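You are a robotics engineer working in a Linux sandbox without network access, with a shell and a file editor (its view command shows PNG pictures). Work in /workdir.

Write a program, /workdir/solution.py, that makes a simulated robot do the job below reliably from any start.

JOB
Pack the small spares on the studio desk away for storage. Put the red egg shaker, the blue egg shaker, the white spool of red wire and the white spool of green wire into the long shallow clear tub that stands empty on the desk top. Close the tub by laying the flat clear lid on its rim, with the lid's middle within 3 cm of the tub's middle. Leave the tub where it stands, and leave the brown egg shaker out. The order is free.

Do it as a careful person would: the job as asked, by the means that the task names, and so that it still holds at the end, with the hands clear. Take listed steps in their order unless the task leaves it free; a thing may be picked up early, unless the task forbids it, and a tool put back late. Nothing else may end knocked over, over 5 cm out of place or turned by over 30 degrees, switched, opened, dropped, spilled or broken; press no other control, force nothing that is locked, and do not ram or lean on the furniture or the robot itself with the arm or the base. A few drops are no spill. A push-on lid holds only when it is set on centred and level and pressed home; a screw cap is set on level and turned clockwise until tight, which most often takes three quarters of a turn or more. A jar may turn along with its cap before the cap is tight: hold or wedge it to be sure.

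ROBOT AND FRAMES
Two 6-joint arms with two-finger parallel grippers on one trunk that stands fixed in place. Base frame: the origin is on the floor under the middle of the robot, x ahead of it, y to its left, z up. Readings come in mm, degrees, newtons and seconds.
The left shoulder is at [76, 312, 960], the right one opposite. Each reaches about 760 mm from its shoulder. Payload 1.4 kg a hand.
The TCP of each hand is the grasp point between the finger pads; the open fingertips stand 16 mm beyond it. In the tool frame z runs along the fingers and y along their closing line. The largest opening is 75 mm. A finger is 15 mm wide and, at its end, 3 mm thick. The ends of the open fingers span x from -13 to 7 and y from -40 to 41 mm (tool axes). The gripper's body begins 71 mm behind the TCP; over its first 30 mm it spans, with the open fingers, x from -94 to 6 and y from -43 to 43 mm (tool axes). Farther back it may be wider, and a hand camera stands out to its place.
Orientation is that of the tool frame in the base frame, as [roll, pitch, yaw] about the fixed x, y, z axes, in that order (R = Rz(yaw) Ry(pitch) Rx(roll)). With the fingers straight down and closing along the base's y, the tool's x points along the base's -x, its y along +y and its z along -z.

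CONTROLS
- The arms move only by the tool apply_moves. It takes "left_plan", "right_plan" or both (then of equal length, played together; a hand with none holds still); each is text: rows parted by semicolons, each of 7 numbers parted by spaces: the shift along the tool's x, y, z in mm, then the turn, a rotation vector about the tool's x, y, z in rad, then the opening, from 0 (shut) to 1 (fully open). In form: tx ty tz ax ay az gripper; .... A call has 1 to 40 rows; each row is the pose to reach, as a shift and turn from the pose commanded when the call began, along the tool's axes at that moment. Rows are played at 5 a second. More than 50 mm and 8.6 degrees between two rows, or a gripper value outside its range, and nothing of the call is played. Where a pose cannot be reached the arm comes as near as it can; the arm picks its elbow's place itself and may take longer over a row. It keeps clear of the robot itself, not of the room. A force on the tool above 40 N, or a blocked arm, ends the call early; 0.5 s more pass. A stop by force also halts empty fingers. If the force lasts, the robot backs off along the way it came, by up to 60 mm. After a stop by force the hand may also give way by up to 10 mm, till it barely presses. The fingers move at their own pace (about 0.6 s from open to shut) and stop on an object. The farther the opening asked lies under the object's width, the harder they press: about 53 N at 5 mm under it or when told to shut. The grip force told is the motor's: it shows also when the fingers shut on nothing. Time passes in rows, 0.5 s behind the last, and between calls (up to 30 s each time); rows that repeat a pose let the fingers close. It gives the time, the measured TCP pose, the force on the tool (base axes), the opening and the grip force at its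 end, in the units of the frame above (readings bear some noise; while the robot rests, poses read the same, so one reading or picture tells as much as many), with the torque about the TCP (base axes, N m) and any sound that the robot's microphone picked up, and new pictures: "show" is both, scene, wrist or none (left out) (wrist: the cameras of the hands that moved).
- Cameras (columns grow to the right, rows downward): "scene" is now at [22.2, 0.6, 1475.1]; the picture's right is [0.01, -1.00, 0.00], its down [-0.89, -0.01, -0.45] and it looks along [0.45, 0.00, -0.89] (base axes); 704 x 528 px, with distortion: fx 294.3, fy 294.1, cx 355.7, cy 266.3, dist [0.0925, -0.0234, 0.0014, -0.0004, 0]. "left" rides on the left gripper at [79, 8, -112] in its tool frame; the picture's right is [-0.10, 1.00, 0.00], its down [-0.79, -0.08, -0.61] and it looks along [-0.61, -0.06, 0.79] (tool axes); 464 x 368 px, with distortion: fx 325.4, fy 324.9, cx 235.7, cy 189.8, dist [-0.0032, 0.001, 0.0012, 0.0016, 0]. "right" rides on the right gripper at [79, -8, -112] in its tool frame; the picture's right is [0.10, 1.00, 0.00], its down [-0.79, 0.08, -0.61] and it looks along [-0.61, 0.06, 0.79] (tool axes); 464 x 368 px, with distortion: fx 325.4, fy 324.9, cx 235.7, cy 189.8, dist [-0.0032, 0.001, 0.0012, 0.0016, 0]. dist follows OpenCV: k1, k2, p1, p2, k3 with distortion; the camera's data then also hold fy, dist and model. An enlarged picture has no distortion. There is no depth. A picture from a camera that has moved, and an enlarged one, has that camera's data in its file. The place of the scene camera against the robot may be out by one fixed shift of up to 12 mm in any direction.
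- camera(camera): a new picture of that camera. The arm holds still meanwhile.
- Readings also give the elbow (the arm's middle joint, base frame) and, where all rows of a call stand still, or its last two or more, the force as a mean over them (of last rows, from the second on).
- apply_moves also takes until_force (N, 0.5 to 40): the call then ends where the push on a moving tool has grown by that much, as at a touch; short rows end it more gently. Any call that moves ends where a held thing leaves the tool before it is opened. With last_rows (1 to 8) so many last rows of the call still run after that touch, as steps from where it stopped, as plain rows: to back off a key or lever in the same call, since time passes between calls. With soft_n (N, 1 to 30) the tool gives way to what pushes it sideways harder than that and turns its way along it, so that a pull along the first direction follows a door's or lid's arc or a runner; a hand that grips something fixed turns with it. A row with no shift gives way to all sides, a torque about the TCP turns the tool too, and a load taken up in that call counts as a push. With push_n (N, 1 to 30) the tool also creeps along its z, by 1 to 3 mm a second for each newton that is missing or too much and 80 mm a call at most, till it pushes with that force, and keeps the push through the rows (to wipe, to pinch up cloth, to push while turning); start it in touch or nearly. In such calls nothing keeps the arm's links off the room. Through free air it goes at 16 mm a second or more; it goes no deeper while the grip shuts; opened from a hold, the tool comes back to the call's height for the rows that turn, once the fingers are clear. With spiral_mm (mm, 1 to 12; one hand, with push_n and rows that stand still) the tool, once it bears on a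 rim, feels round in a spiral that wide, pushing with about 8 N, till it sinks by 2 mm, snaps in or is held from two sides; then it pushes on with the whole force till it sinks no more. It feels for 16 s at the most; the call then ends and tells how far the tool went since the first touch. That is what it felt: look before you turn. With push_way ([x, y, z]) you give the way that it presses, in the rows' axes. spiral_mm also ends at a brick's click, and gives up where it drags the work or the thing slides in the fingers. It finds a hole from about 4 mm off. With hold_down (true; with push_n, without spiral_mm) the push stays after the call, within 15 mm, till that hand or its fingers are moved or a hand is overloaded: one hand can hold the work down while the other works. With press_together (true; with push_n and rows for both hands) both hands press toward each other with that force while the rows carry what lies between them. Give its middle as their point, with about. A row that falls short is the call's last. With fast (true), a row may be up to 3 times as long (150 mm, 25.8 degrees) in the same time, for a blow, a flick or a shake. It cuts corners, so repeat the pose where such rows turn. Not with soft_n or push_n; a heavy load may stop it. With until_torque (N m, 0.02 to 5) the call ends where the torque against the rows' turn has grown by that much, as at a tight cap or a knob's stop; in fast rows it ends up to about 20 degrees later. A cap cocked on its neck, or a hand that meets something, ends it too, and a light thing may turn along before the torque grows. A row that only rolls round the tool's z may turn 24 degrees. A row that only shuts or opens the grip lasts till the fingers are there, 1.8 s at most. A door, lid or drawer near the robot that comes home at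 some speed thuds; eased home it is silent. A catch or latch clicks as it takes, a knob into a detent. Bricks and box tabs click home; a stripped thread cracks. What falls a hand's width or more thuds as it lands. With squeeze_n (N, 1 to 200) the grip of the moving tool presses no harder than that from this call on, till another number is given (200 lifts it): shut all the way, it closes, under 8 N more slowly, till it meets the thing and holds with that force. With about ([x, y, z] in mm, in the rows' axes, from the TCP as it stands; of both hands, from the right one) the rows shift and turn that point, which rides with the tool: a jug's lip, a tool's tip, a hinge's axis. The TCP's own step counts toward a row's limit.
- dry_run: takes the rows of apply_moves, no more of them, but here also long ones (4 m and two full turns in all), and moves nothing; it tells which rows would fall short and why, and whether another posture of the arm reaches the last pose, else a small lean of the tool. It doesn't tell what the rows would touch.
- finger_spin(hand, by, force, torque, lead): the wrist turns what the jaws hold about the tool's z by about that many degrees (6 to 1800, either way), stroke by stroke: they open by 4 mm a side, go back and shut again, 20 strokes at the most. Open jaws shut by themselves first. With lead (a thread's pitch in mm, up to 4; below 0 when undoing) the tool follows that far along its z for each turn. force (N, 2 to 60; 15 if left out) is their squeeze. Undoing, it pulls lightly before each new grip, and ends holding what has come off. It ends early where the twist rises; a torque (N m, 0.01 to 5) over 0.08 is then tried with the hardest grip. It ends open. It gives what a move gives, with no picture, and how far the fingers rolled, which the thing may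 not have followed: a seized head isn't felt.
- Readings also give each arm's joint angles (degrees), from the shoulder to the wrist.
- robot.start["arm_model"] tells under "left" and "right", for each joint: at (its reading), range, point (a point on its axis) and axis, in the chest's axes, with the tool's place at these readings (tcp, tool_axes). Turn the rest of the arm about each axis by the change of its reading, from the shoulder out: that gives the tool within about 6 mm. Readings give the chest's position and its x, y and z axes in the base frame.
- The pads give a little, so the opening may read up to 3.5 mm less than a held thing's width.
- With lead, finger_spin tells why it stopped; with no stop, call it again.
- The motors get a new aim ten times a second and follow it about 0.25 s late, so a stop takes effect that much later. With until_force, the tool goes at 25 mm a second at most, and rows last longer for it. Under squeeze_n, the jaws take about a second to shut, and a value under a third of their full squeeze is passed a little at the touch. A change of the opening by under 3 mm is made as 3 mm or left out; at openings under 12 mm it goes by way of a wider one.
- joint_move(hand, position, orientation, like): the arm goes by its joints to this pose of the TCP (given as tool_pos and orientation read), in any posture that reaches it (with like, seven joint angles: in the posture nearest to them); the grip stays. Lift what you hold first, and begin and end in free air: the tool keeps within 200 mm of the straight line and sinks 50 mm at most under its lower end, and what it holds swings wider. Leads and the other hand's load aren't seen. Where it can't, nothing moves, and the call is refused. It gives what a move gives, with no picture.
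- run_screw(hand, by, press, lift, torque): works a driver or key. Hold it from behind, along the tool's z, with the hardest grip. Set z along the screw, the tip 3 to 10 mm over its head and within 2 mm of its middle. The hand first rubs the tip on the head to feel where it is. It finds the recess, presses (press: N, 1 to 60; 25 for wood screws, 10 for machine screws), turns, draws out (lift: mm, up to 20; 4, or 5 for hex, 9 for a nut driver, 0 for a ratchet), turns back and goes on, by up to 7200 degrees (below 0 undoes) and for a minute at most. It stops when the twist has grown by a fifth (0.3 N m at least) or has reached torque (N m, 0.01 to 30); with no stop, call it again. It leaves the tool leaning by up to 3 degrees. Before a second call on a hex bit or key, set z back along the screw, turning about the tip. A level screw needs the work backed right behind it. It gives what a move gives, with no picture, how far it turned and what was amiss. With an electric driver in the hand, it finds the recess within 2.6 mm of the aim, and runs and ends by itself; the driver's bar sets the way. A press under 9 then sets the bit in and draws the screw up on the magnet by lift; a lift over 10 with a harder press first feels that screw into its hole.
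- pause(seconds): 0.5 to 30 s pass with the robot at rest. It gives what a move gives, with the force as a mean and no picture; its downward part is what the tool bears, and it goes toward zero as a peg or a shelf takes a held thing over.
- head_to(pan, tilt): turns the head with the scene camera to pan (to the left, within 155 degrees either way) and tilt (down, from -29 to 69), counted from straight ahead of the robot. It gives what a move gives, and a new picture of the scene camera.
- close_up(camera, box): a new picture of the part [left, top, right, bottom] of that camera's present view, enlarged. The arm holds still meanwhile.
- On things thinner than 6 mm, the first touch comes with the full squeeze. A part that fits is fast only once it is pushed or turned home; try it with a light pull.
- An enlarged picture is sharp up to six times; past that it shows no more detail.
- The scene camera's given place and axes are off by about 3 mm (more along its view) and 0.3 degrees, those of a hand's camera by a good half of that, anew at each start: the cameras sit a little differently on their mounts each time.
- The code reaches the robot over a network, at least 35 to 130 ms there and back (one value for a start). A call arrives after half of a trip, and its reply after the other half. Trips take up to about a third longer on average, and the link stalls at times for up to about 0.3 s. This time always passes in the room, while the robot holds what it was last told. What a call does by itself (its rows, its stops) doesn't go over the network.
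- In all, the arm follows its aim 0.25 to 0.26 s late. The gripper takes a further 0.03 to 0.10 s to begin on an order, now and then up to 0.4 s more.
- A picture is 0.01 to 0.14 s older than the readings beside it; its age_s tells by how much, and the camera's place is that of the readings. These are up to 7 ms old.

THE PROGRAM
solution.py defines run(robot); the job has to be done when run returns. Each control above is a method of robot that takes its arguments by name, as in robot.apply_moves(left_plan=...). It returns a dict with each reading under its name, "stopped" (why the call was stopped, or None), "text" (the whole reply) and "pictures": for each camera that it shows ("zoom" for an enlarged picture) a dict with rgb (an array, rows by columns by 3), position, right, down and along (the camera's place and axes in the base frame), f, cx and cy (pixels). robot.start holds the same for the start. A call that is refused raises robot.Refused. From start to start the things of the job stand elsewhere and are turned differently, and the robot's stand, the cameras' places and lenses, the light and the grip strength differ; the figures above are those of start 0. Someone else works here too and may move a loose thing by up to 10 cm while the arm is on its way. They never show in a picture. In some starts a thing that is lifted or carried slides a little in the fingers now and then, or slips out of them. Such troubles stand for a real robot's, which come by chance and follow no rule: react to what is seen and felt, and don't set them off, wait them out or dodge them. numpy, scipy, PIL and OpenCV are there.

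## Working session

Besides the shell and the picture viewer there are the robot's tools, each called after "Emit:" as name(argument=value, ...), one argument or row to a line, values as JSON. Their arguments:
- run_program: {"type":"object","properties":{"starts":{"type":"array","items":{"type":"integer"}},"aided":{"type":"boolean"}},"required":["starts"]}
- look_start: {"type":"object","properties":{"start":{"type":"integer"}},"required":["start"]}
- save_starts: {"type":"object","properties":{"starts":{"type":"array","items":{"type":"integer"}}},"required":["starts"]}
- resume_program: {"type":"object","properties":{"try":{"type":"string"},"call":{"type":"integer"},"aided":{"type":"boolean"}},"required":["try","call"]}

Start 0 reads:
t: 0.0
left_tool_pos: [326.9, 536.7, 887.5]
left_orientation: [179.4, 0.2, -179.9]
left_force: [0.5, -0.7, 0.4]
left_wrist_torque: [0.03, -0.02, 0.0]
left_opening: 75.0
left_grasp_force: 0.0
left_joint angles: [-37.1, 28.1, 0.0, 90.5, 60.8, 90.4, -37.1]
left_elbow: [175.1, 387.0, 1192.9]
right_tool_pos: [307.0, -300.4, 884.4]
right_orientation: [179.7, 0.4, -180.0]
right_force: [-0.4, -0.9, 0.8]
right_wrist_torque: [0.03, 0.0, 0.01]
right_opening: 75.0
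right_grasp_force: 0.0
right_joint angles: [-0.3, 7.9, 0.0, 118.3, 53.4, 89.7, -0.3]
right_elbow: [116.0, -299.9, 1220.9]
chest position: [-0.1, 0.2, 960.0]
chest axes: [[1.0, 0.0, 0.0], [0.0, 1.0, 0.0], [0.0, 0.0, 1.0]]
head pan, tilt: [0.5, 63.3]
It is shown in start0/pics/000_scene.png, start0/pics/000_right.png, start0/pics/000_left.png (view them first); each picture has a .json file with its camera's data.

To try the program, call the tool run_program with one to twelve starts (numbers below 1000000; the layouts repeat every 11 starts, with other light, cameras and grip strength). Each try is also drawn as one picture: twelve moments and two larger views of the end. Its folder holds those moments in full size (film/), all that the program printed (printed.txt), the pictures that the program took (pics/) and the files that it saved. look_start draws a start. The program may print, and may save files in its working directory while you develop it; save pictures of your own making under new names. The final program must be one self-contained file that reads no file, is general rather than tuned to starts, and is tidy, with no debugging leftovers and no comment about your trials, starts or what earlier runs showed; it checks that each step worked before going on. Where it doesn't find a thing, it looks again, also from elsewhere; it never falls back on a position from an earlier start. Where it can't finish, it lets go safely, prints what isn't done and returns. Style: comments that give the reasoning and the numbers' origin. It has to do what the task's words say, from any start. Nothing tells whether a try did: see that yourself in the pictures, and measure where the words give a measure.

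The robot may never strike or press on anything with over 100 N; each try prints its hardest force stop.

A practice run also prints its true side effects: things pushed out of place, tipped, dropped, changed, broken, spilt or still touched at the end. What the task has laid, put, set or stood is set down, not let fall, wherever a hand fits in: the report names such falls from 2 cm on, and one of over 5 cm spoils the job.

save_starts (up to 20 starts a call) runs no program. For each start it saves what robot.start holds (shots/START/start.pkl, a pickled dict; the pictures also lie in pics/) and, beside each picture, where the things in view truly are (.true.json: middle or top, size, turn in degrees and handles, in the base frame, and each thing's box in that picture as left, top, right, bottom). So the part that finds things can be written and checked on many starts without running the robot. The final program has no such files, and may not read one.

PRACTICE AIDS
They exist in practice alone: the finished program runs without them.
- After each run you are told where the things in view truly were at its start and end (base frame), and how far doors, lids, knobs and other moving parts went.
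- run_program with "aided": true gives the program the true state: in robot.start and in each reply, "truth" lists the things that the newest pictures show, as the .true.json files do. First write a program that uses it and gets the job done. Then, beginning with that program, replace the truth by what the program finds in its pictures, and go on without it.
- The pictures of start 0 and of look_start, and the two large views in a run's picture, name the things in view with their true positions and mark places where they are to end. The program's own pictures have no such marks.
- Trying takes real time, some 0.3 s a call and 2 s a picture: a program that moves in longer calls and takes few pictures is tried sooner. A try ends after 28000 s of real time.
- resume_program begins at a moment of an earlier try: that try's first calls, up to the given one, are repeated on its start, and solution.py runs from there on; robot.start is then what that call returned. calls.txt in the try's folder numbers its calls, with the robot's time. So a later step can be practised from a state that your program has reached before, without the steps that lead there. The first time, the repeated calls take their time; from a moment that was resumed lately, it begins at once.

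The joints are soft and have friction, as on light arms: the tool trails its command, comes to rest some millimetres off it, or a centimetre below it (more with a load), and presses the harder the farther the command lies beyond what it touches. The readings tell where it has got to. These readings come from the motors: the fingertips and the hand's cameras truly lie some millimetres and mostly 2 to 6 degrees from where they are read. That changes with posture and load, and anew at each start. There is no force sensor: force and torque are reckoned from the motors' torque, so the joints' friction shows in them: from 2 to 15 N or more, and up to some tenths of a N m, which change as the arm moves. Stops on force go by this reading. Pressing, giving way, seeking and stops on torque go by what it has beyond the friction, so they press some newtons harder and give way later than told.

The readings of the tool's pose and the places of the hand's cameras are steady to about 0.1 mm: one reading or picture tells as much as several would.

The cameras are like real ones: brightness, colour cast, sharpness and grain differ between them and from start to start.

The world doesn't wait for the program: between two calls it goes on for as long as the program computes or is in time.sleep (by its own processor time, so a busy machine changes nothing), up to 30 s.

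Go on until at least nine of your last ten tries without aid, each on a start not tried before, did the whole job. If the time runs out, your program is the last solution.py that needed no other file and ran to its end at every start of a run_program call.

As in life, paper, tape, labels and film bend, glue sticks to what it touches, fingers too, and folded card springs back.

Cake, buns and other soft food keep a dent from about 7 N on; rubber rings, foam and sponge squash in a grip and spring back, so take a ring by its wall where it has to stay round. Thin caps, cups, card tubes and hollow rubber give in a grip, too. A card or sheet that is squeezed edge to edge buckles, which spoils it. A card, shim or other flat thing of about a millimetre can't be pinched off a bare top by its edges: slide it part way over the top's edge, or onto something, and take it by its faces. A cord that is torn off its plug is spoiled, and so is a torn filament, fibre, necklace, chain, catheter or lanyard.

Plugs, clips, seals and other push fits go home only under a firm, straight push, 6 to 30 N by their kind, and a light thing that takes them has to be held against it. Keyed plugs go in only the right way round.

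```bash
cd /workdir; ls -laR . | head -50; cat start0/pics/*.json; nproc; python3 -c "import cv2, scipy, numpy; print(cv2.__version__, scipy.__version__, numpy.__version__)"
```

```text
.:
total 16
drwxr-xr-x  4 agent agent 4096 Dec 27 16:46 .
drwxr-xr-x 22 root  root  4096 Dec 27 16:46 ..
drwxr-xr-x  2 agent agent 4096 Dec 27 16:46 pics
drwxr-xr-x  3 agent agent 4096 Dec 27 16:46 start0

./pics:
total 8
drwxr-xr-x 2 agent agent 4096 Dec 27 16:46 .
drwxr-xr-x 4 agent agent 4096 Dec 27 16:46 ..

./start0:
total 12
drwxr-xr-x 3 agent agent 4096 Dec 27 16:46 .
drwxr-xr-x 4 agent agent 4096 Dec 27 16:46 ..
drwxr-xr-x 2 agent agent 4096 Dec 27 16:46 pics

./start0/pics:
total 1100
drwxr-xr-x 2 agent agent   4096 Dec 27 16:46 .
drwxr-xr-x 3 agent agent   4096 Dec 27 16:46 ..
-rw-r--r-- 1 agent agent    274 Jan  1  1970 000_left.json
-rw-r--r-- 1 agent agent 191124 Jan  1  1970 000_left.png
-rw-r--r-- 1 agent agent    273 Jan  1  1970 000_right.json
-rw-r--r-- 1 agent agent 231940 Jan  1  1970 000_right.png
-rw-r--r-- 1 agent agent    269 Jan  1  1970 000_scene.json
-rw-r--r-- 1 agent agent 676613 Jan  1  1970 000_scene.png
{"position": [247.8, 541.8, 1000.4], "right": [0.0974, 0.9952, 0.0105], "down": [0.7845, -0.0832, 0.6145], "along": [0.6125, -0.0516, -0.7888], "f": 325.4, "cx": 235.7, "cy": 189.8, "fy": 324.9, "dist": [-0.0032, 0.001, 0.0012, 0.0016, 0], "model": "radial", "age_s": 0.029}{"position": [227.2, -309.0, 997.0], "right": [-0.0967, 0.9953, 0.0031], "down": [0.7829, 0.0741, 0.6176], "along": [0.6146, 0.0621, -0.7864], "f": 325.4, "cx": 235.7, "cy": 189.8, "fy": 324.9, "dist": [-0.0032, 0.001, 0.0012, 0.0016, 0], "model": "radial", "age_s": 0.025}{"position": [22.2, 0.6, 1475.1], "right": [0.0091, -1.0, 0.0], "down": [-0.8933, -0.0081, -0.4493], "along": [0.4493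, 0.0041, -0.8934], "f": 294.3, "cx": 355.7, "cy": 266.3, "fy": 294.1, "dist": [0.0925, -0.0234, 0.0014, -0.0004, 0], "model": "radial", "age_s": 0.051}2
4.12.0 1.16.1 2.3.5
```

View /workdir/start0/pics/000_scene.png

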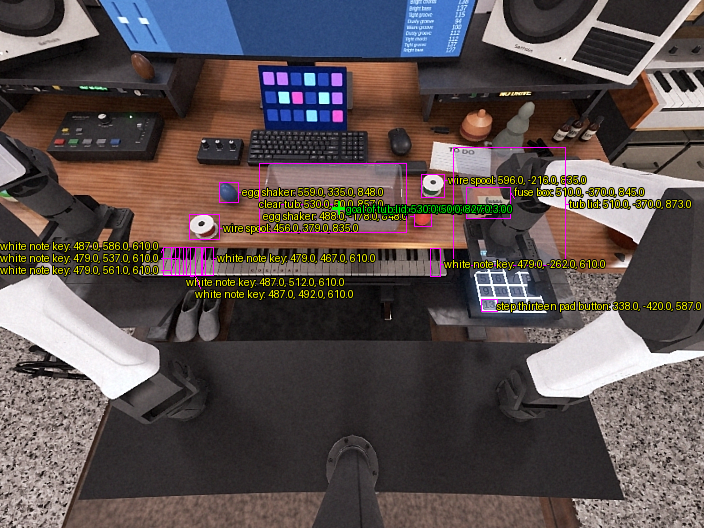

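View /workdir/start0/pics/000_right.png

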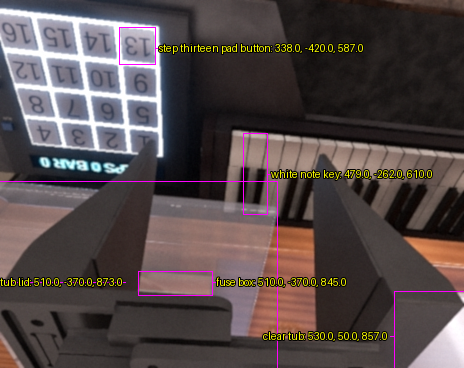

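View /workdir/start0/pics/000_left.png

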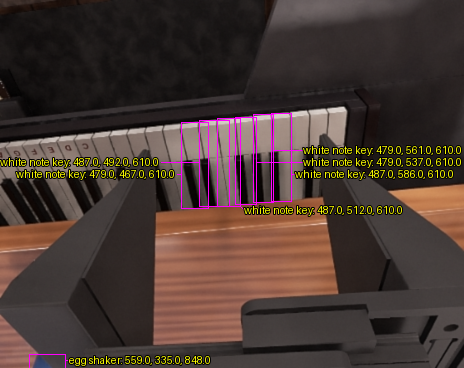

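Emit:
save_starts(
  starts=[0,1,2,3,4,5,6,7,8,9,10,11,12,13,14,15,16,17,18,19],
)

```text
shots/0: start.pkl, pics/000_scene.true.json, pics/000_right.true.json, pics/000_left.true.json
shots/1: start.pkl, pics/000_scene.true.json, pics/000_right.true.json, pics/000_left.true.json
shots/2: start.pkl, pics/000_scene.true.json, pics/000_right.true.json, pics/000_left.true.json
shots/3: start.pkl, pics/000_scene.true.json, pics/000_right.true.json, pics/000_left.true.json
shots/4: start.pkl, pics/000_scene.true.json, pics/000_right.true.json, pics/000_left.true.json
shots/5: start.pkl, pics/000_scene.true.json, pics/000_right.true.json, pics/000_left.true.json
shots/6: start.pkl, pics/000_scene.true.json, pics/000_right.true.json, pics/000_left.true.json
shots/7: start.pkl, pics/000_scene.true.json, pics/000_right.true.json, pics/000_left.true.json
shots/8: start.pkl, pics/000_scene.true.json, pics/000_right.true.json, pics/000_left.true.json
shots/9: start.pkl, pics/000_scene.true.json, pics/000_right.true.json, pics/000_left.true.json
shots/10: start.pkl, pics/000_scene.true.json, pics/000_right.true.json, pics/000_left.true.json
shots/11: start.pkl, pics/000_scene.true.json, pics/000_right.true.json, pics/000_left.true.json
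shots/12: start.pkl, pics/000_scene.true.json, pics/000_right.true.json, pics/000_left.true.json
shots/13: start.pkl, pics/000_scene.true.json, pics/000_right.true.json, pics/000_left.true.json
shots/14: start.pkl, pics/000_scene.true.json, pics/000_right.true.json, pics/000_left.true.json
shots/15: start.pkl, pics/000_scene.true.json, pics/000_right.true.json, pics/000_left.true.json
shots/16: start.pkl, pics/000_scene.true.json, pics/000_right.true.json, pics/000_left.true.json
shots/17: start.pkl, pics/000_scene.true.json, pics/000_right.true.json, pics/000_left.true.json
shots/18: start.pkl, pics/000_scene.true.json, pics/000_right.true.json, pics/000_left.true.json
shots/19: start.pkl, pics/000_scene.true.json, pics/000_right.true.json, pics/000_left.true.json
```

```bash
cd /workdir; ls -R shots/0; cat shots/0/pics/000_scene.true.json; echo; python3 -c "
import pickle
s=pickle.load(open('shots/0/start.pkl','rb'))
for k,v in s.items():
    if k=='pictures':
        for c,p in v.items(): print(c,{a:(b.shape if a=='rgb' else b) for a,b in p.items()})
    else: print(k,repr(v))
"
```

```text
shots/0:
pics
start.pkl

shots/0/pics:
000_left.json
000_left.png
000_left.true.json
000_right.json
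000_right.png
000_right.true.json
000_scene.json
000_scene.png
000_scene.true.json
{"time_s": 0.0, "things": [{"name": "wire spool", "centre": [456.0, 379.0, 835.0], "size": [56.0, 55.0, 30.0], "yaw": 134.0, "tilt": 0, "foot_top_z": [820.0, 850.0], "box": [189, 214, 219, 239]}, {"name": "clear tub", "top": [530.0, 50.0, 823.0], "size": [146.0, 316.0], "yaw": 0.0}, {"name": "egg shaker", "centre": [559.0, 335.0, 848.0], "size": [44.0, 44.0, 56.0], "yaw": 56.0, "tilt": 0, "foot_top_z": [820.0, 876.0], "box": [219, 182, 238, 202]}, {"name": "egg shaker", "centre": [488.0, -178.0, 848.0], "size": [44.0, 44.0, 56.0], "yaw": -135.0, "tilt": 0, "foot_top_z": [820.0, 876.0], "box": [414, 206, 431, 226]}, {"name": "wire spool", "centre": [596.0, -216.0, 835.0], "size": [56.0, 55.0, 30.0], "yaw": 10.0, "tilt": 0, "foot_top_z": [820.0, 850.0], "box": [421, 174, 444, 197]}, {"name": "tub lid", "centre": [510.0, -370.0, 873.0], "size": [185.0, 355.0, 6.0], "yaw": -90.0, "tilt": 0, "foot_top_z": [870.0, 876.0], "box": [453, 147, 565, 265]}, {"name": "clear tub", "centre": [530.0, 50.0, 857.0], "size": [170.0, 340.0, 75.0], "yaw": 0.0, "tilt": 0, "foot_top_z": [820.0, 895.0], "box": [259, 163, 406, 232]}, {"name": "fuse box", "centre": [510.0, -370.0, 845.0], "size": [125.0, 100.0, 50.0], "yaw": -90.0, "tilt": 0, "foot_top_z": [820.0, 870.0], "box": [466, 187, 510, 218]}, {"name": "white note key", "centre": [479.0, 537.0, 610.0], "handles": [[453.0, 537.0, 616.0]], "moves": "slides", "axis": [0.0, 0.0, -1.0], "now": -0.0, "shut_open": [0.0, 9.0], "box": [179, 247, 190, 275]}, {"name": "white note key", "centre": [479.0, 561.0, 610.0], "handles": [[453.0, 561.0, 616.0]], "moves": "slides", "axis": [0.0, 0.0, -1.0], "now": -0.0, "shut_open": [0.0, 9.0], "box": [171, 247, 183, 275]}, {"name":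 "white note key", "centre": [487.0, 512.0, 610.0], "handles": [[453.0, 514.0, 616.0]], "moves": "slides", "axis": [0.0, 0.0, -1.0], "now": -0.0, "shut_open": [0.0, 9.0], "box": [186, 247, 201, 275]}, {"name": "white note key", "centre": [487.0, 492.0, 610.0], "handles": [[453.0, 490.0, 616.0]], "moves": "slides", "axis": [0.0, 0.0, -1.0], "now": -0.0, "shut_open": [0.0, 9.0], "box": [195, 247, 205, 275]}, {"name": "white note key", "centre": [479.0, 467.0, 610.0], "handles": [[453.0, 467.0, 616.0]], "moves": "slides", "axis": [0.0, 0.0, -1.0], "now": -0.0, "shut_open": [0.0, 9.0], "box": [202, 247, 213, 275]}, {"name": "step thirteen pad button", "centre": [338.0, -420.0, 587.0], "handles": [[338.0, -420.0, 589.0]], "moves": "slides", "axis": [0.0, 0.0, -1.0], "now": -0.0, "shut_open": [0.0, 3.0], "box": [481, 299, 497, 311]}, {"name": "white note key", "centre": [487.0, 586.0, 610.0], "handles": [[453.0, 584.0, 616.0]], "moves": "slides", "axis": [0.0, 0.0, -1.0], "now": -0.0, "shut_open": [0.0, 9.0], "box": [163, 247, 175, 275]}, {"name": "white note key", "centre": [479.0, -262.0, 610.0], "handles": [[453.0, -262.0, 616.0]], "moves": "slides", "axis": [0.0, 0.0, -1.0], "now": -0.0, "shut_open": [0.0, 9.0], "box": [430, 248, 440, 276]}]}
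stopped None
text 't: 0.0\nleft_tool_pos: [326.9, 536.7, 887.5]\nleft_orientation: [179.4, 0.2, -179.9]\nleft_force: [0.5, -0.7, 0.4]\nleft_wrist_torque: [0.03, -0.02, 0.0]\nleft_opening: 75.0\nleft_grasp_force: 0.0\nleft_joint angles: [-37.1, 28.1, 0.0, 90.5, 60.8, 90.4, -37.1]\nleft_elbow: [175.1, 387.0, 1192.9]\nright_tool_pos: [307.0, -300.4, 884.4]\nright_orientation: [179.7, 0.4, -180.0]\nright_force: [-0.4, -0.9, 0.8]\nright_wrist_torque: [0.03, 0.0, 0.01]\nright_opening: 75.0\nright_grasp_force: 0.0\nright_joint angles: [-0.3, 7.9, 0.0, 118.3, 53.4, 89.7, -0.3]\nright_elbow: [116.0, -299.9, 1220.9]\nchest position: [-0.1, 0.2, 960.0]\nchest axes: [[1.0, 0.0, 0.0], [0.0, 1.0, 0.0], [0.0, 0.0, 1.0]]\nhead pan, tilt: [0.5, 63.3]'
t 0.0
left_tool_pos [326.9, 536.7, 887.5]
left_orientation [179.4, 0.2, -179.9]
left_force [0.5, -0.7, 0.4]
left_wrist_torque [0.03, -0.02, 0.0]
left_opening 75.0
left_grasp_force 0.0
left_joint angles [-37.1, 28.1, 0.0, 90.5, 60.8, 90.4, -37.1]
left_elbow [175.1, 387.0, 1192.9]
right_tool_pos [307.0, -300.4, 884.4]
right_orientation [179.7, 0.4, -180.0]
right_force [-0.4, -0.9, 0.8]
right_wrist_torque [0.03, 0.0, 0.01]
right_opening 75.0
right_grasp_force 0.0
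right_joint angles [-0.3, 7.9, 0.0, 118.3, 53.4, 89.7, -0.3]
right_elbow [116.0, -299.9, 1220.9]
chest position [-0.1, 0.2, 960.0]
chest axes [[1.0, 0.0, 0.0], [0.0, 1.0, 0.0], [0.0, 0.0, 1.0]]
head pan, tilt [0.5, 63.3]
scene {'position': array([2.2200e+01, 6.0000e-01, 1.4751e+03]), 'right': array([ 0.0091, -1.    ,  0.    ]), 'down': array([-0.8933, -0.0081, -0.4493]), 'along': array([ 0.4493,  0.0041, -0.8934]), 'f': 294.3, 'cx': 355.7, 'cy': 266.3, 'fy': 294.1, 'dist': array([ 0.0925, -0.0234,  0.0014, -0.0004,  0.    ]), 'model': 'radial', 'age_s': 0.051, 'rgb': (528, 704, 3)}
right {'position': array([ 227.2, -309. ,  997. ]), 'right': array([-0.0967,  0.9953,  0.0031]), 'down': array([0.7829, 0.0741, 0.6176]), 'along': array([ 0.6146,  0.0621, -0.7864]), 'f': 325.4, 'cx': 235.7, 'cy': 189.8, 'fy': 324.9, 'dist': array([-0.0032,  0.001 ,  0.0012,  0.0016,  0.    ]), 'model': 'radial', 'age_s': 0.025, 'rgb': (368, 464, 3)}
left {'position': array([ 247.8,  541.8, 1000.4]), 'right': array([0.0974, 0.9952, 0.0105]), 'down': array([ 0.7845, -0.0832,  0.6145]), 'along': array([ 0.6125, -0.0516, -0.7888]), 'f': 325.4, 'cx': 235.7, 'cy': 189.8, 'fy': 324.9, 'dist': array([-0.0032,  0.001 ,  0.0012,  0.0016,  0.    ]), 'model': 'radial', 'age_s': 0.029, 'rgb': (368, 464, 3)}
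arm_model {'left': {'at': [-37.13, 28.15, 0.0, 90.5, 60.78, 90.36, -37.07], 'range': [[-148.0, 173.0], [-88.0, 118.0], [0.0, 0.0], [2.0, 175.0], [-88.0, 88.0], [2.0, 178.0], [-118.0, 118.0]], 'point': [[60.0, 300.0, -40.9], [76.0, 312.1, 0.0], [76.0, 312.1, 0.0], [175.2, 387.2, 232.8], [369.6, 534.4, 168.0], [401.7, 558.7, 94.4], [370.3, 535.2, 58.7]], 'axis': [[0.0, 0.0, -1.0], [-0.6036, 0.7973, 0.0], [0.0, 0.0, 0.0], [-0.6036, 0.7973, 0.0], [-0.6036, 0.7973, 0.0], [0.7972, 0.6036, 0.01], [-0.0042, -0.011, 0.9999]], 'slides': [False, False, False, False, False, False, False], 'tcp': [326.9, 536.6, -72.5], 'tool_axes': [[-1.0, -0.001, -0.0042], [-0.0011, 0.9999, 0.011], [0.0042, 0.011, -0.9999]]}, 'right': {'at': [-0.25, 7.94, 0.0, 118.32, 53.38, 89.72, -0.27], 'range': [[-148.0, 173.0], [-88.0, 118.0], [0.0, 0.0], [2.0, 175.0], [-88.0, 88.0], [2.0, 178.0], [-118.0, 118.0]], 'point': [[60.0, -300.0, -40.9], [80.0, -300.1, 0.0], [80.0, -300.1, 0.0], [116.5, -300.2, 261.5], [349.5, -301.2, 165.0], [389.5, -301.5, 91.2], [350.2, -301.1, 55.7]], 'axis': [[0.0, 0.0, 1.0], [0.0044, 1.0, 0.0], [0.0, 0.0, 0.0], [0.0044, 1.0, 0.0], [0.0044, 1.0, 0.0], [-1.0, 0.0044, -0.0064], [0.0064, 0.0048, -1.0]], 'slides': [False, False, False, False, False, False, False], 'tcp': [307.1, -300.5, -75.6], 'tool_axes': [[-1.0, -0.0003, -0.0064], [-0.0003, 1.0, 0.0048], [0.0064, 0.0048, -1.0]]}}
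```

```bash
cd /workdir; python3 -c "
import pickle,json
import numpy as np
for i in range(20):
    s=pickle.load(open(f'shots/{i}/start.pkl','rb'))
    print('=== ',i, s['left_tool_pos'],s['right_tool_pos'],s['head pan, tilt'],s['pictures']['scene']['position'], s['pictures']['scene']['f'], s['chest position'])
    for t in json.load(open(f'shots/{i}/pics/000_scene.true.json'))['things']:
        if 'moves' in t: continue
        print('  ',t['name'],t.get('centre',t.get('top')),t['size'],t['yaw'],t.get('tilt'),t.get('foot_top_z'))
"
python3 -c "
import pickle,cv2,numpy as np
ims=[pickle.load(open(f'/workdir/shots/{i}/start.pkl','rb'))['pictures']['scene']['rgb'] for i in range(12)]
for k in range(3):
    a=[cv2.resize(im[60:330,80:640],None,fx=1.6,fy=1.6,interpolation=cv2.INTER_CUBIC) for im in ims[4*k:4*k+4]]
    cv2.imwrite(f'/workdir/pics/m{k}.png',np.vstack([np.hstack(a[:2]),np.hstack(a[2:])])[:,:,::-1])
"
```

```text
===  0 [326.9, 536.7, 887.5] [307.0, -300.4, 884.4] [0.5, 63.3] [2.2200e+01 6.0000e-01 1.4751e+03] 294.3 [-0.1, 0.2, 960.0]
   wire spool [456.0, 379.0, 835.0] [56.0, 55.0, 30.0] 134.0 0 [820.0, 850.0]
   clear tub [530.0, 50.0, 823.0] [146.0, 316.0] 0.0 None None
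   egg shaker [559.0, 335.0, 848.0] [44.0, 44.0, 56.0] 56.0 0 [820.0, 876.0]
   egg shaker [488.0, -178.0, 848.0] [44.0, 44.0, 56.0] -135.0 0 [820.0, 876.0]
   wire spool [596.0, -216.0, 835.0] [56.0, 55.0, 30.0] 10.0 0 [820.0, 850.0]
   tub lid [510.0, -370.0, 873.0] [185.0, 355.0, 6.0] -90.0 0 [870.0, 876.0]
   clear tub [530.0, 50.0, 857.0] [170.0, 340.0, 75.0] 0.0 0 [820.0, 895.0]
   fuse box [510.0, -370.0, 845.0] [125.0, 100.0, 50.0] -90.0 0 [820.0, 870.0]
===  1 [335.4, 526.8, 886.8] [305.5, -300.4, 884.2] [-2.4, 56.9] [  30.6   -3.2 1483.2] 342.1 [-0.1, -0.0, 959.9]
   wire spool [531.0, 291.0, 835.0] [56.0, 55.0, 30.0] 102.0 0 [820.0, 850.0]
   clear tub [577.0, 28.0, 823.0] [146.0, 316.0] 2.0 None None
   egg shaker [546.0, 377.0, 848.0] [44.0, 44.0, 56.0] -26.0 0 [820.0, 876.0]
   egg shaker [544.0, -238.0, 848.0] [44.0, 44.0, 56.0] -175.0 0 [820.0, 876.0]
   wire spool [620.0, -205.0, 835.0] [56.0, 55.0, 30.0] 29.0 0 [820.0, 850.0]
   tub lid [560.0, -370.0, 873.0] [185.0, 355.0, 6.0] -90.0 0 [870.0, 876.0]
   clear tub [577.0, 28.0, 857.0] [170.0, 340.0, 75.0] 2.0 0 [820.0, 895.0]
   fuse box [560.0, -370.0, 845.0] [125.0, 100.0, 50.0] -90.0 0 [820.0, 870.0]
===  2 [322.4, 542.3, 888.7] [307.2, -299.9, 884.4] [-7.7, 62.6] [  22.5   -9.3 1475.9] 276.9 [-0.0, 0.1, 960.1]
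   wire spool [524.0, 351.0, 835.0] [56.0, 55.0, 30.0] -123.0 0 [820.0, 850.0]
   clear tub [530.0, 50.0, 823.0] [146.0, 316.0] 0.0 None None
   egg shaker [541.0, 445.0, 848.0] [44.0, 44.0, 56.0] -176.0 0 [820.0, 876.0]
   egg shaker [461.0, -218.0, 848.0] [44.0, 44.0, 56.0] -163.0 0 [820.0, 876.0]
   wire spool [555.0, -187.0, 835.0] [56.0, 55.0, 30.0] 93.0 0 [820.0, 850.0]
   tub lid [510.0, -370.0, 873.0] [185.0, 355.0, 6.0] -90.0 0 [870.0, 876.0]
   clear tub [530.0, 50.0, 857.0] [170.0, 340.0, 75.0] 0.0 0 [820.0, 895.0]
   fuse box [510.0, -370.0, 845.0] [125.0, 100.0, 50.0] -90.0 0 [820.0, 870.0]
===  3 [397.7, 298.3, 885.3] [306.6, -302.1, 884.6] [-13.3, 52.5] [  33.8  -18.8 1489.3] 330.4 [0.1, -0.0, 960.1]
   wire spool [532.0, 232.0, 835.0] [56.0, 55.0, 30.0] -67.0 0 [820.0, 850.0]
   clear tub [594.0, -9.0, 823.0] [146.0, 316.0] -2.0 None None
   egg shaker [628.0, 337.0, 848.0] [44.0, 44.0, 56.0] 90.0 0 [820.0, 876.0]
   egg shaker [546.0, -242.0, 848.0] [44.0, 44.0, 56.0] -151.0 0 [820.0, 876.0]
   wire spool [657.0, -262.0, 835.0] [56.0, 55.0, 30.0] -3.0 0 [820.0, 850.0]
   tub lid [560.0, -420.0, 873.0] [185.0, 355.0, 6.0] -90.0 0 [870.0, 876.0]
   clear tub [594.0, -9.0, 857.0] [170.0, 340.0, 75.0] -2.0 0 [820.0, 895.0]
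   fuse box [560.0, -420.0, 845.0] [125.0, 100.0, 50.0] -90.0 0 [820.0, 870.0]
===  4 [397.9, 301.6, 887.0] [307.7, -297.4, 884.8] [-11.7, 44.1] [  42.8  -18.4 1501.9] 266.6 [0.1, 0.1, 960.1]
   wire spool [552.0, 271.0, 835.0] [56.0, 55.0, 30.0] -32.0 0 [820.0, 850.0]
   clear tub [580.0, 50.0, 823.0] [146.0, 316.0] 0.0 None None
   egg shaker [555.0, -220.0, 848.0] [44.0, 44.0, 56.0] 34.0 0 [820.0, 876.0]
   wire spool [645.0, -214.0, 835.0] [56.0, 55.0, 30.0] 64.0 0 [820.0, 850.0]
   tub lid [560.0, -370.0, 873.0] [185.0, 355.0, 6.0] -90.0 0 [870.0, 876.0]
   clear tub [580.0, 50.0, 857.0] [170.0, 340.0, 75.0] 0.0 0 [820.0, 895.0]
   fuse box [560.0, -370.0, 845.0] [125.0, 100.0, 50.0] -90.0 0 [820.0, 870.0]
===  5 [339.3, 523.3, 887.6] [306.7, -299.9, 884.4] [-6.9, 44.1] [  44.   -10.9 1501.9] 318.4 [0.0, -0.2, 959.9]
   wire spool [539.0, 328.0, 835.0] [56.0, 55.0, 30.0] -129.0 0 [820.0, 850.0]
   clear tub [542.0, 27.0, 823.0] [146.0, 316.0] 2.0 None None
   egg shaker [669.0, 342.0, 848.0] [44.0, 44.0, 56.0] 110.0 0 [820.0, 876.0]
   egg shaker [490.0, -236.0, 848.0] [44.0, 44.0, 56.0] -70.0 0 [820.0, 876.0]
   wire spool [602.0, -221.0, 835.0] [56.0, 55.0, 30.0] 32.0 0 [820.0, 850.0]
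   tub lid [560.0, -420.0, 873.0] [185.0, 355.0, 6.0] -90.0 0 [870.0, 876.0]
   clear tub [542.0, 27.0, 857.0] [170.0, 340.0, 75.0] 2.0 0 [820.0, 895.0]
   fuse box [560.0, -420.0, 845.0] [125.0, 100.0, 50.0] -90.0 0 [820.0, 870.0]
===  6 [398.8, 302.0, 885.7] [306.1, -302.8, 884.7] [-3.1, 58.7] [  28.2   -4.  1480.8] 323.4 [0.0, 0.0, 960.0]
   wire spool [446.0, 316.0, 835.0] [56.0, 55.0, 30.0] 173.0 0 [820.0, 850.0]
   clear tub [530.0, 50.0, 823.0] [146.0, 316.0] 0.0 None None
   egg shaker [518.0, 287.0, 848.0] [44.0, 44.0, 56.0] -176.0 0 [820.0, 876.0]
   egg shaker [438.0, -204.0, 848.0] [44.0, 44.0, 56.0] -84.0 0 [820.0, 876.0]
   wire spool [596.0, -192.0, 835.0] [56.0, 55.0, 30.0] -40.0 0 [820.0, 850.0]
   tub lid [510.0, -370.0, 873.0] [185.0, 355.0, 6.0] -90.0 0 [870.0, 876.0]
   clear tub [530.0, 50.0, 857.0] [170.0, 340.0, 75.0] 0.0 0 [820.0, 895.0]
   fuse box [510.0, -370.0, 845.0] [125.0, 100.0, 50.0] -90.0 0 [820.0, 870.0]
===  7 [345.6, 515.2, 887.6] [307.9, -298.3, 884.8] [-10.5, 46.4] [  40.9  -16.1 1498.3] 310.3 [-0.1, 0.0, 960.1]
   wire spool [475.0, 377.0, 835.0] [56.0, 55.0, 30.0] -176.0 0 [820.0, 850.0]
   clear tub [530.0, 0.0, 823.0] [146.0, 316.0] 0.0 None None
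   egg shaker [596.0, 319.0, 848.0] [44.0, 44.0, 56.0] 169.0 0 [820.0, 876.0]
   egg shaker [502.0, -253.0, 848.0] [44.0, 44.0, 56.0] 105.0 0 [820.0, 876.0]
   wire spool [576.0, -277.0, 835.0] [56.0, 55.0, 30.0] 104.0 0 [820.0, 850.0]
   tub lid [510.0, -420.0, 873.0] [185.0, 355.0, 6.0] -90.0 0 [870.0, 876.0]
   clear tub [530.0, 0.0, 857.0] [170.0, 340.0, 75.0] 0.0 0 [820.0, 895.0]
   fuse box [510.0, -420.0, 845.0] [125.0, 100.0, 50.0] -90.0 0 [820.0, 870.0]
===  8 [344.8, 516.5, 888.5] [306.3, -298.1, 884.2] [-11.2, 49.9] [  37.2  -16.5 1493.1] 293.4 [0.1, 0.1, 959.9]
   wire spool [530.0, 355.0, 835.0] [56.0, 55.0, 30.0] -177.0 0 [820.0, 850.0]
   clear tub [536.0, 31.0, 823.0] [146.0, 316.0] -178.0 None None
   egg shaker [595.0, 303.0, 848.0] [44.0, 44.0, 56.0] -93.0 0 [820.0, 876.0]
   egg shaker [504.0, -285.0, 848.0] [44.0, 44.0, 56.0] -102.0 0 [820.0, 876.0]
   wire spool [584.0, -272.0, 835.0] [56.0, 55.0, 30.0] -173.0 0 [820.0, 850.0]
   tub lid [510.0, -420.0, 873.0] [185.0, 355.0, 6.0] -90.0 0 [870.0, 876.0]
   clear tub [536.0, 31.0, 857.0] [170.0, 340.0, 75.0] -178.0 0 [820.0, 895.0]
   fuse box [510.0, -420.0, 845.0] [125.0, 100.0, 50.0] -90.0 0 [820.0, 870.0]
===  9 [338.1, 525.3, 887.8] [306.4, -300.5, 884.4] [-10.8, 46.7] [  40.6  -16.5 1498. ] 337.7 [-0.0, 0.1, 960.1]
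   wire spool [549.0, 352.0, 835.0] [56.0, 55.0, 30.0] -161.0 0 [820.0, 850.0]
   clear tub [590.0, 76.0, 823.0] [146.0, 316.0] 7.0 None None
   egg shaker [663.0, 308.0, 848.0] [44.0, 44.0, 56.0] 40.0 0 [820.0, 876.0]
   egg shaker [526.0, -276.0, 848.0] [44.0, 44.0, 56.0] -76.0 0 [820.0, 876.0]
   wire spool [616.0, -262.0, 835.0] [56.0, 55.0, 30.0] 128.0 0 [820.0, 850.0]
   tub lid [560.0, -420.0, 873.0] [185.0, 355.0, 6.0] -90.0 0 [870.0, 876.0]
   clear tub [590.0, 76.0, 857.0] [170.0, 340.0, 75.0] 7.0 0 [820.0, 895.0]
   fuse box [560.0, -420.0, 845.0] [125.0, 100.0, 50.0] -90.0 0 [820.0, 870.0]
===  10 [339.3, 523.2, 887.5] [306.4, -300.1, 884.3] [-13.8, 56.1] [  29.3  -18.6 1484.2] 300.9 [-0.1, 0.1, 959.9]
   wire spool [520.0, 275.0, 835.0] [56.0, 55.0, 30.0] 150.0 0 [820.0, 850.0]
   clear tub [505.0, 35.0, 823.0] [146.0, 316.0] 0.0 None None
   egg shaker [634.0, 293.0, 848.0] [44.0, 44.0, 56.0] -5.0 0 [820.0, 876.0]
   egg shaker [462.0, -236.0, 848.0] [44.0, 44.0, 56.0] -70.0 0 [820.0, 876.0]
   wire spool [550.0, -177.0, 835.0] [56.0, 55.0, 30.0] 178.0 0 [820.0, 850.0]
   tub lid [510.0, -370.0, 873.0] [185.0, 355.0, 6.0] -90.0 0 [870.0, 876.0]
   clear tub [505.0, 35.0, 857.0] [170.0, 340.0, 75.0] 0.0 0 [820.0, 895.0]
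   fuse box [510.0, -370.0, 845.0] [125.0, 100.0, 50.0] -90.0 0 [820.0, 870.0]
===  11 [326.5, 537.3, 888.1] [306.4, -302.6, 884.7] [-7.9, 57.6] [  29.1  -10.5 1482.3] 297.2 [0.0, -0.0, 960.1]
   wire spool [456.0, 379.0, 835.0] [56.0, 55.0, 30.0] 134.0 0 [820.0, 850.0]
   clear tub [530.0, 50.0, 823.0] [146.0, 316.0] 0.0 None None
   egg shaker [559.0, 335.0, 848.0] [44.0, 44.0, 56.0] 56.0 0 [820.0, 876.0]
   egg shaker [488.0, -178.0, 848.0] [44.0, 44.0, 56.0] -135.0 0 [820.0, 876.0]
   wire spool [596.0, -216.0, 835.0] [56.0, 55.0, 30.0] 10.0 0 [820.0, 850.0]
   tub lid [510.0, -370.0, 873.0] [185.0, 355.0, 6.0] -90.0 0 [870.0, 876.0]
   clear tub [530.0, 50.0, 857.0] [170.0, 340.0, 75.0] 0.0 0 [820.0, 895.0]
   fuse box [510.0, -370.0, 845.0] [125.0, 100.0, 50.0] -90.0 0 [820.0, 870.0]
===  12 [334.7, 528.0, 886.3] [305.2, -302.4, 884.0] [-1.1, 56.6] [  31.    -1.5 1483.6] 291.9 [-0.0, -0.1, 959.8]
   wire spool [531.0, 291.0, 835.0] [56.0, 55.0, 30.0] 102.0 0 [820.0, 850.0]
   clear tub [577.0, 28.0, 823.0] [146.0, 316.0] 2.0 None None
   egg shaker [546.0, 377.0, 848.0] [44.0, 44.0, 56.0] -26.0 0 [820.0, 876.0]
   egg shaker [544.0, -238.0, 848.0] [44.0, 44.0, 56.0] -175.0 0 [820.0, 876.0]
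   wire spool [620.0, -205.0, 835.0] [56.0, 55.0, 30.0] 29.0 0 [820.0, 850.0]
   tub lid [560.0, -370.0, 873.0] [185.0, 355.0, 6.0] -90.0 0 [870.0, 876.0]
   clear tub [577.0, 28.0, 857.0] [170.0, 340.0, 75.0] 2.0 0 [820.0, 895.0]
   fuse box [560.0, -370.0, 845.0] [125.0, 100.0, 50.0] -90.0 0 [820.0, 870.0]
===  13 [322.1, 542.4, 888.3] [307.2, -299.8, 884.6] [-4.4, 56.1] [  31.3   -5.8 1484.2] 350.9 [-0.0, 0.0, 960.0]
   wire spool [524.0, 351.0, 835.0] [56.0, 55.0, 30.0] -123.0 0 [820.0, 850.0]
   clear tub [530.0, 50.0, 823.0] [146.0, 316.0] 0.0 None None
   egg shaker [541.0, 445.0, 848.0] [44.0, 44.0, 56.0] -176.0 0 [820.0, 876.0]
   egg shaker [461.0, -218.0, 848.0] [44.0, 44.0, 56.0] -163.0 0 [820.0, 876.0]
   wire spool [555.0, -187.0, 835.0] [56.0, 55.0, 30.0] 93.0 0 [820.0, 850.0]
   tub lid [510.0, -370.0, 873.0] [185.0, 355.0, 6.0] -90.0 0 [870.0, 876.0]
   clear tub [530.0, 50.0, 857.0] [170.0, 340.0, 75.0] 0.0 0 [820.0, 895.0]
   fuse box [510.0, -370.0, 845.0] [125.0, 100.0, 50.0] -90.0 0 [820.0, 870.0]
===  14 [397.4, 296.7, 885.0] [306.6, -300.0, 884.3] [-6.7, 47.9] [  40.4  -10.1 1496.1] 319.7 [0.0, 0.0, 960.0]
   wire spool [532.0, 232.0, 835.0] [56.0, 55.0, 30.0] -67.0 0 [820.0, 850.0]
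   clear tub [594.0, -9.0, 823.0] [146.0, 316.0] -2.0 None None
   egg shaker [628.0, 337.0, 848.0] [44.0, 44.0, 56.0] 90.0 0 [820.0, 876.0]
   egg shaker [546.0, -242.0, 848.0] [44.0, 44.0, 56.0] -151.0 0 [820.0, 876.0]
   wire spool [657.0, -262.0, 835.0] [56.0, 55.0, 30.0] -3.0 0 [820.0, 850.0]
   tub lid [560.0, -420.0, 873.0] [185.0, 355.0, 6.0] -90.0 0 [870.0, 876.0]
   clear tub [594.0, -9.0, 857.0] [170.0, 340.0, 75.0] -2.0 0 [820.0, 895.0]
   fuse box [560.0, -420.0, 845.0] [125.0, 100.0, 50.0] -90.0 0 [820.0, 870.0]
===  15 [397.2, 300.8, 885.9] [308.1, -300.2, 884.5] [-11.4, 57.2] [  28.7  -15.1 1482.7] 256.8 [-0.3, -0.0, 959.9]
   wire spool [552.0, 271.0, 835.0] [56.0, 55.0, 30.0] -32.0 0 [820.0, 850.0]
   clear tub [580.0, 50.0, 823.0] [146.0, 316.0] 0.0 None None
   egg shaker [555.0, -220.0, 848.0] [44.0, 44.0, 56.0] 34.0 0 [820.0, 876.0]
   wire spool [645.0, -214.0, 835.0] [56.0, 55.0, 30.0] 64.0 0 [820.0, 850.0]
   tub lid [560.0, -370.0, 873.0] [185.0, 355.0, 6.0] -90.0 0 [870.0, 876.0]
   clear tub [580.0, 50.0, 857.0] [170.0, 340.0, 75.0] 0.0 0 [820.0, 895.0]
   fuse box [560.0, -370.0, 845.0] [125.0, 100.0, 50.0] -90.0 0 [820.0, 870.0]
===  16 [339.1, 523.6, 887.3] [307.1, -299.9, 884.5] [-4.5, 58.9] [  27.8   -5.8 1480.5] 273.2 [0.2, -0.0, 959.9]
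   wire spool [539.0, 328.0, 835.0] [56.0, 55.0, 30.0] -129.0 0 [820.0, 850.0]
   clear tub [542.0, 27.0, 823.0] [146.0, 316.0] 2.0 None None
   egg shaker [669.0, 342.0, 848.0] [44.0, 44.0, 56.0] 110.0 0 [820.0, 876.0]
   egg shaker [490.0, -236.0, 848.0] [44.0, 44.0, 56.0] -70.0 0 [820.0, 876.0]
   wire spool [602.0, -221.0, 835.0] [56.0, 55.0, 30.0] 32.0 0 [820.0, 850.0]
   tub lid [560.0, -420.0, 873.0] [185.0, 355.0, 6.0] -90.0 0 [870.0, 876.0]
   clear tub [542.0, 27.0, 857.0] [170.0, 340.0, 75.0] 2.0 0 [820.0, 895.0]
   fuse box [560.0, -420.0, 845.0] [125.0, 100.0, 50.0] -90.0 0 [820.0, 870.0]
===  17 [399.0, 299.5, 885.4] [306.3, -302.6, 884.6] [-5.4, 59.9] [  26.5   -6.9 1479.3] 331.3 [0.1, -0.2, 960.0]
   wire spool [446.0, 316.0, 835.0] [56.0, 55.0, 30.0] 173.0 0 [820.0, 850.0]
   clear tub [530.0, 50.0, 823.0] [146.0, 316.0] 0.0 None None
   egg shaker [518.0, 287.0, 848.0] [44.0, 44.0, 56.0] -176.0 0 [820.0, 876.0]
   egg shaker [438.0, -204.0, 848.0] [44.0, 44.0, 56.0] -84.0 0 [820.0, 876.0]
   wire spool [596.0, -192.0, 835.0] [56.0, 55.0, 30.0] -40.0 0 [820.0, 850.0]
   tub lid [510.0, -370.0, 873.0] [185.0, 355.0, 6.0] -90.0 0 [870.0, 876.0]
   clear tub [530.0, 50.0, 857.0] [170.0, 340.0, 75.0] 0.0 0 [820.0, 895.0]
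   fuse box [510.0, -370.0, 845.0] [125.0, 100.0, 50.0] -90.0 0 [820.0, 870.0]
===  18 [344.7, 516.2, 887.7] [307.9, -298.2, 884.7] [-12.3, 51.8] [  34.8  -17.5 1490.2] 293.3 [-0.1, -0.0, 959.9]
   wire spool [475.0, 377.0, 835.0] [56.0, 55.0, 30.0] -176.0 0 [820.0, 850.0]
   clear tub [530.0, 0.0, 823.0] [146.0, 316.0] 0.0 None None
   egg shaker [596.0, 319.0, 848.0] [44.0, 44.0, 56.0] 169.0 0 [820.0, 876.0]
   egg shaker [502.0, -253.0, 848.0] [44.0, 44.0, 56.0] 105.0 0 [820.0, 876.0]
   wire spool [576.0, -277.0, 835.0] [56.0, 55.0, 30.0] 104.0 0 [820.0, 850.0]
   tub lid [510.0, -420.0, 873.0] [185.0, 355.0, 6.0] -90.0 0 [870.0, 876.0]
   clear tub [530.0, 0.0, 857.0] [170.0, 340.0, 75.0] 0.0 0 [820.0, 895.0]
   fuse box [510.0, -420.0, 845.0] [125.0, 100.0, 50.0] -90.0 0 [820.0, 870.0]
===  19 [344.4, 516.3, 887.6] [306.3, -298.2, 884.2] [-12.8, 57.5] [  28.   -16.7 1482.3] 260.2 [-0.1, 0.1, 960.1]
   wire spool [530.0, 355.0, 835.0] [56.0, 55.0, 30.0] -177.0 0 [820.0, 850.0]
   clear tub [536.0, 31.0, 823.0] [146.0, 316.0] -178.0 None None
   egg shaker [595.0, 303.0, 848.0] [44.0, 44.0, 56.0] -93.0 0 [820.0, 876.0]
   egg shaker [504.0, -285.0, 848.0] [44.0, 44.0, 56.0] -102.0 0 [820.0, 876.0]
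   wire spool [584.0, -272.0, 835.0] [56.0, 55.0, 30.0] -173.0 0 [820.0, 850.0]
   tub lid [510.0, -420.0, 873.0] [185.0, 355.0, 6.0] -90.0 0 [870.0, 876.0]
   clear tub [536.0, 31.0, 857.0] [170.0, 340.0, 75.0] -178.0 0 [820.0, 895.0]
   fuse box [510.0, -420.0, 845.0] [125.0, 100.0, 50.0] -90.0 0 [820.0, 870.0]
```

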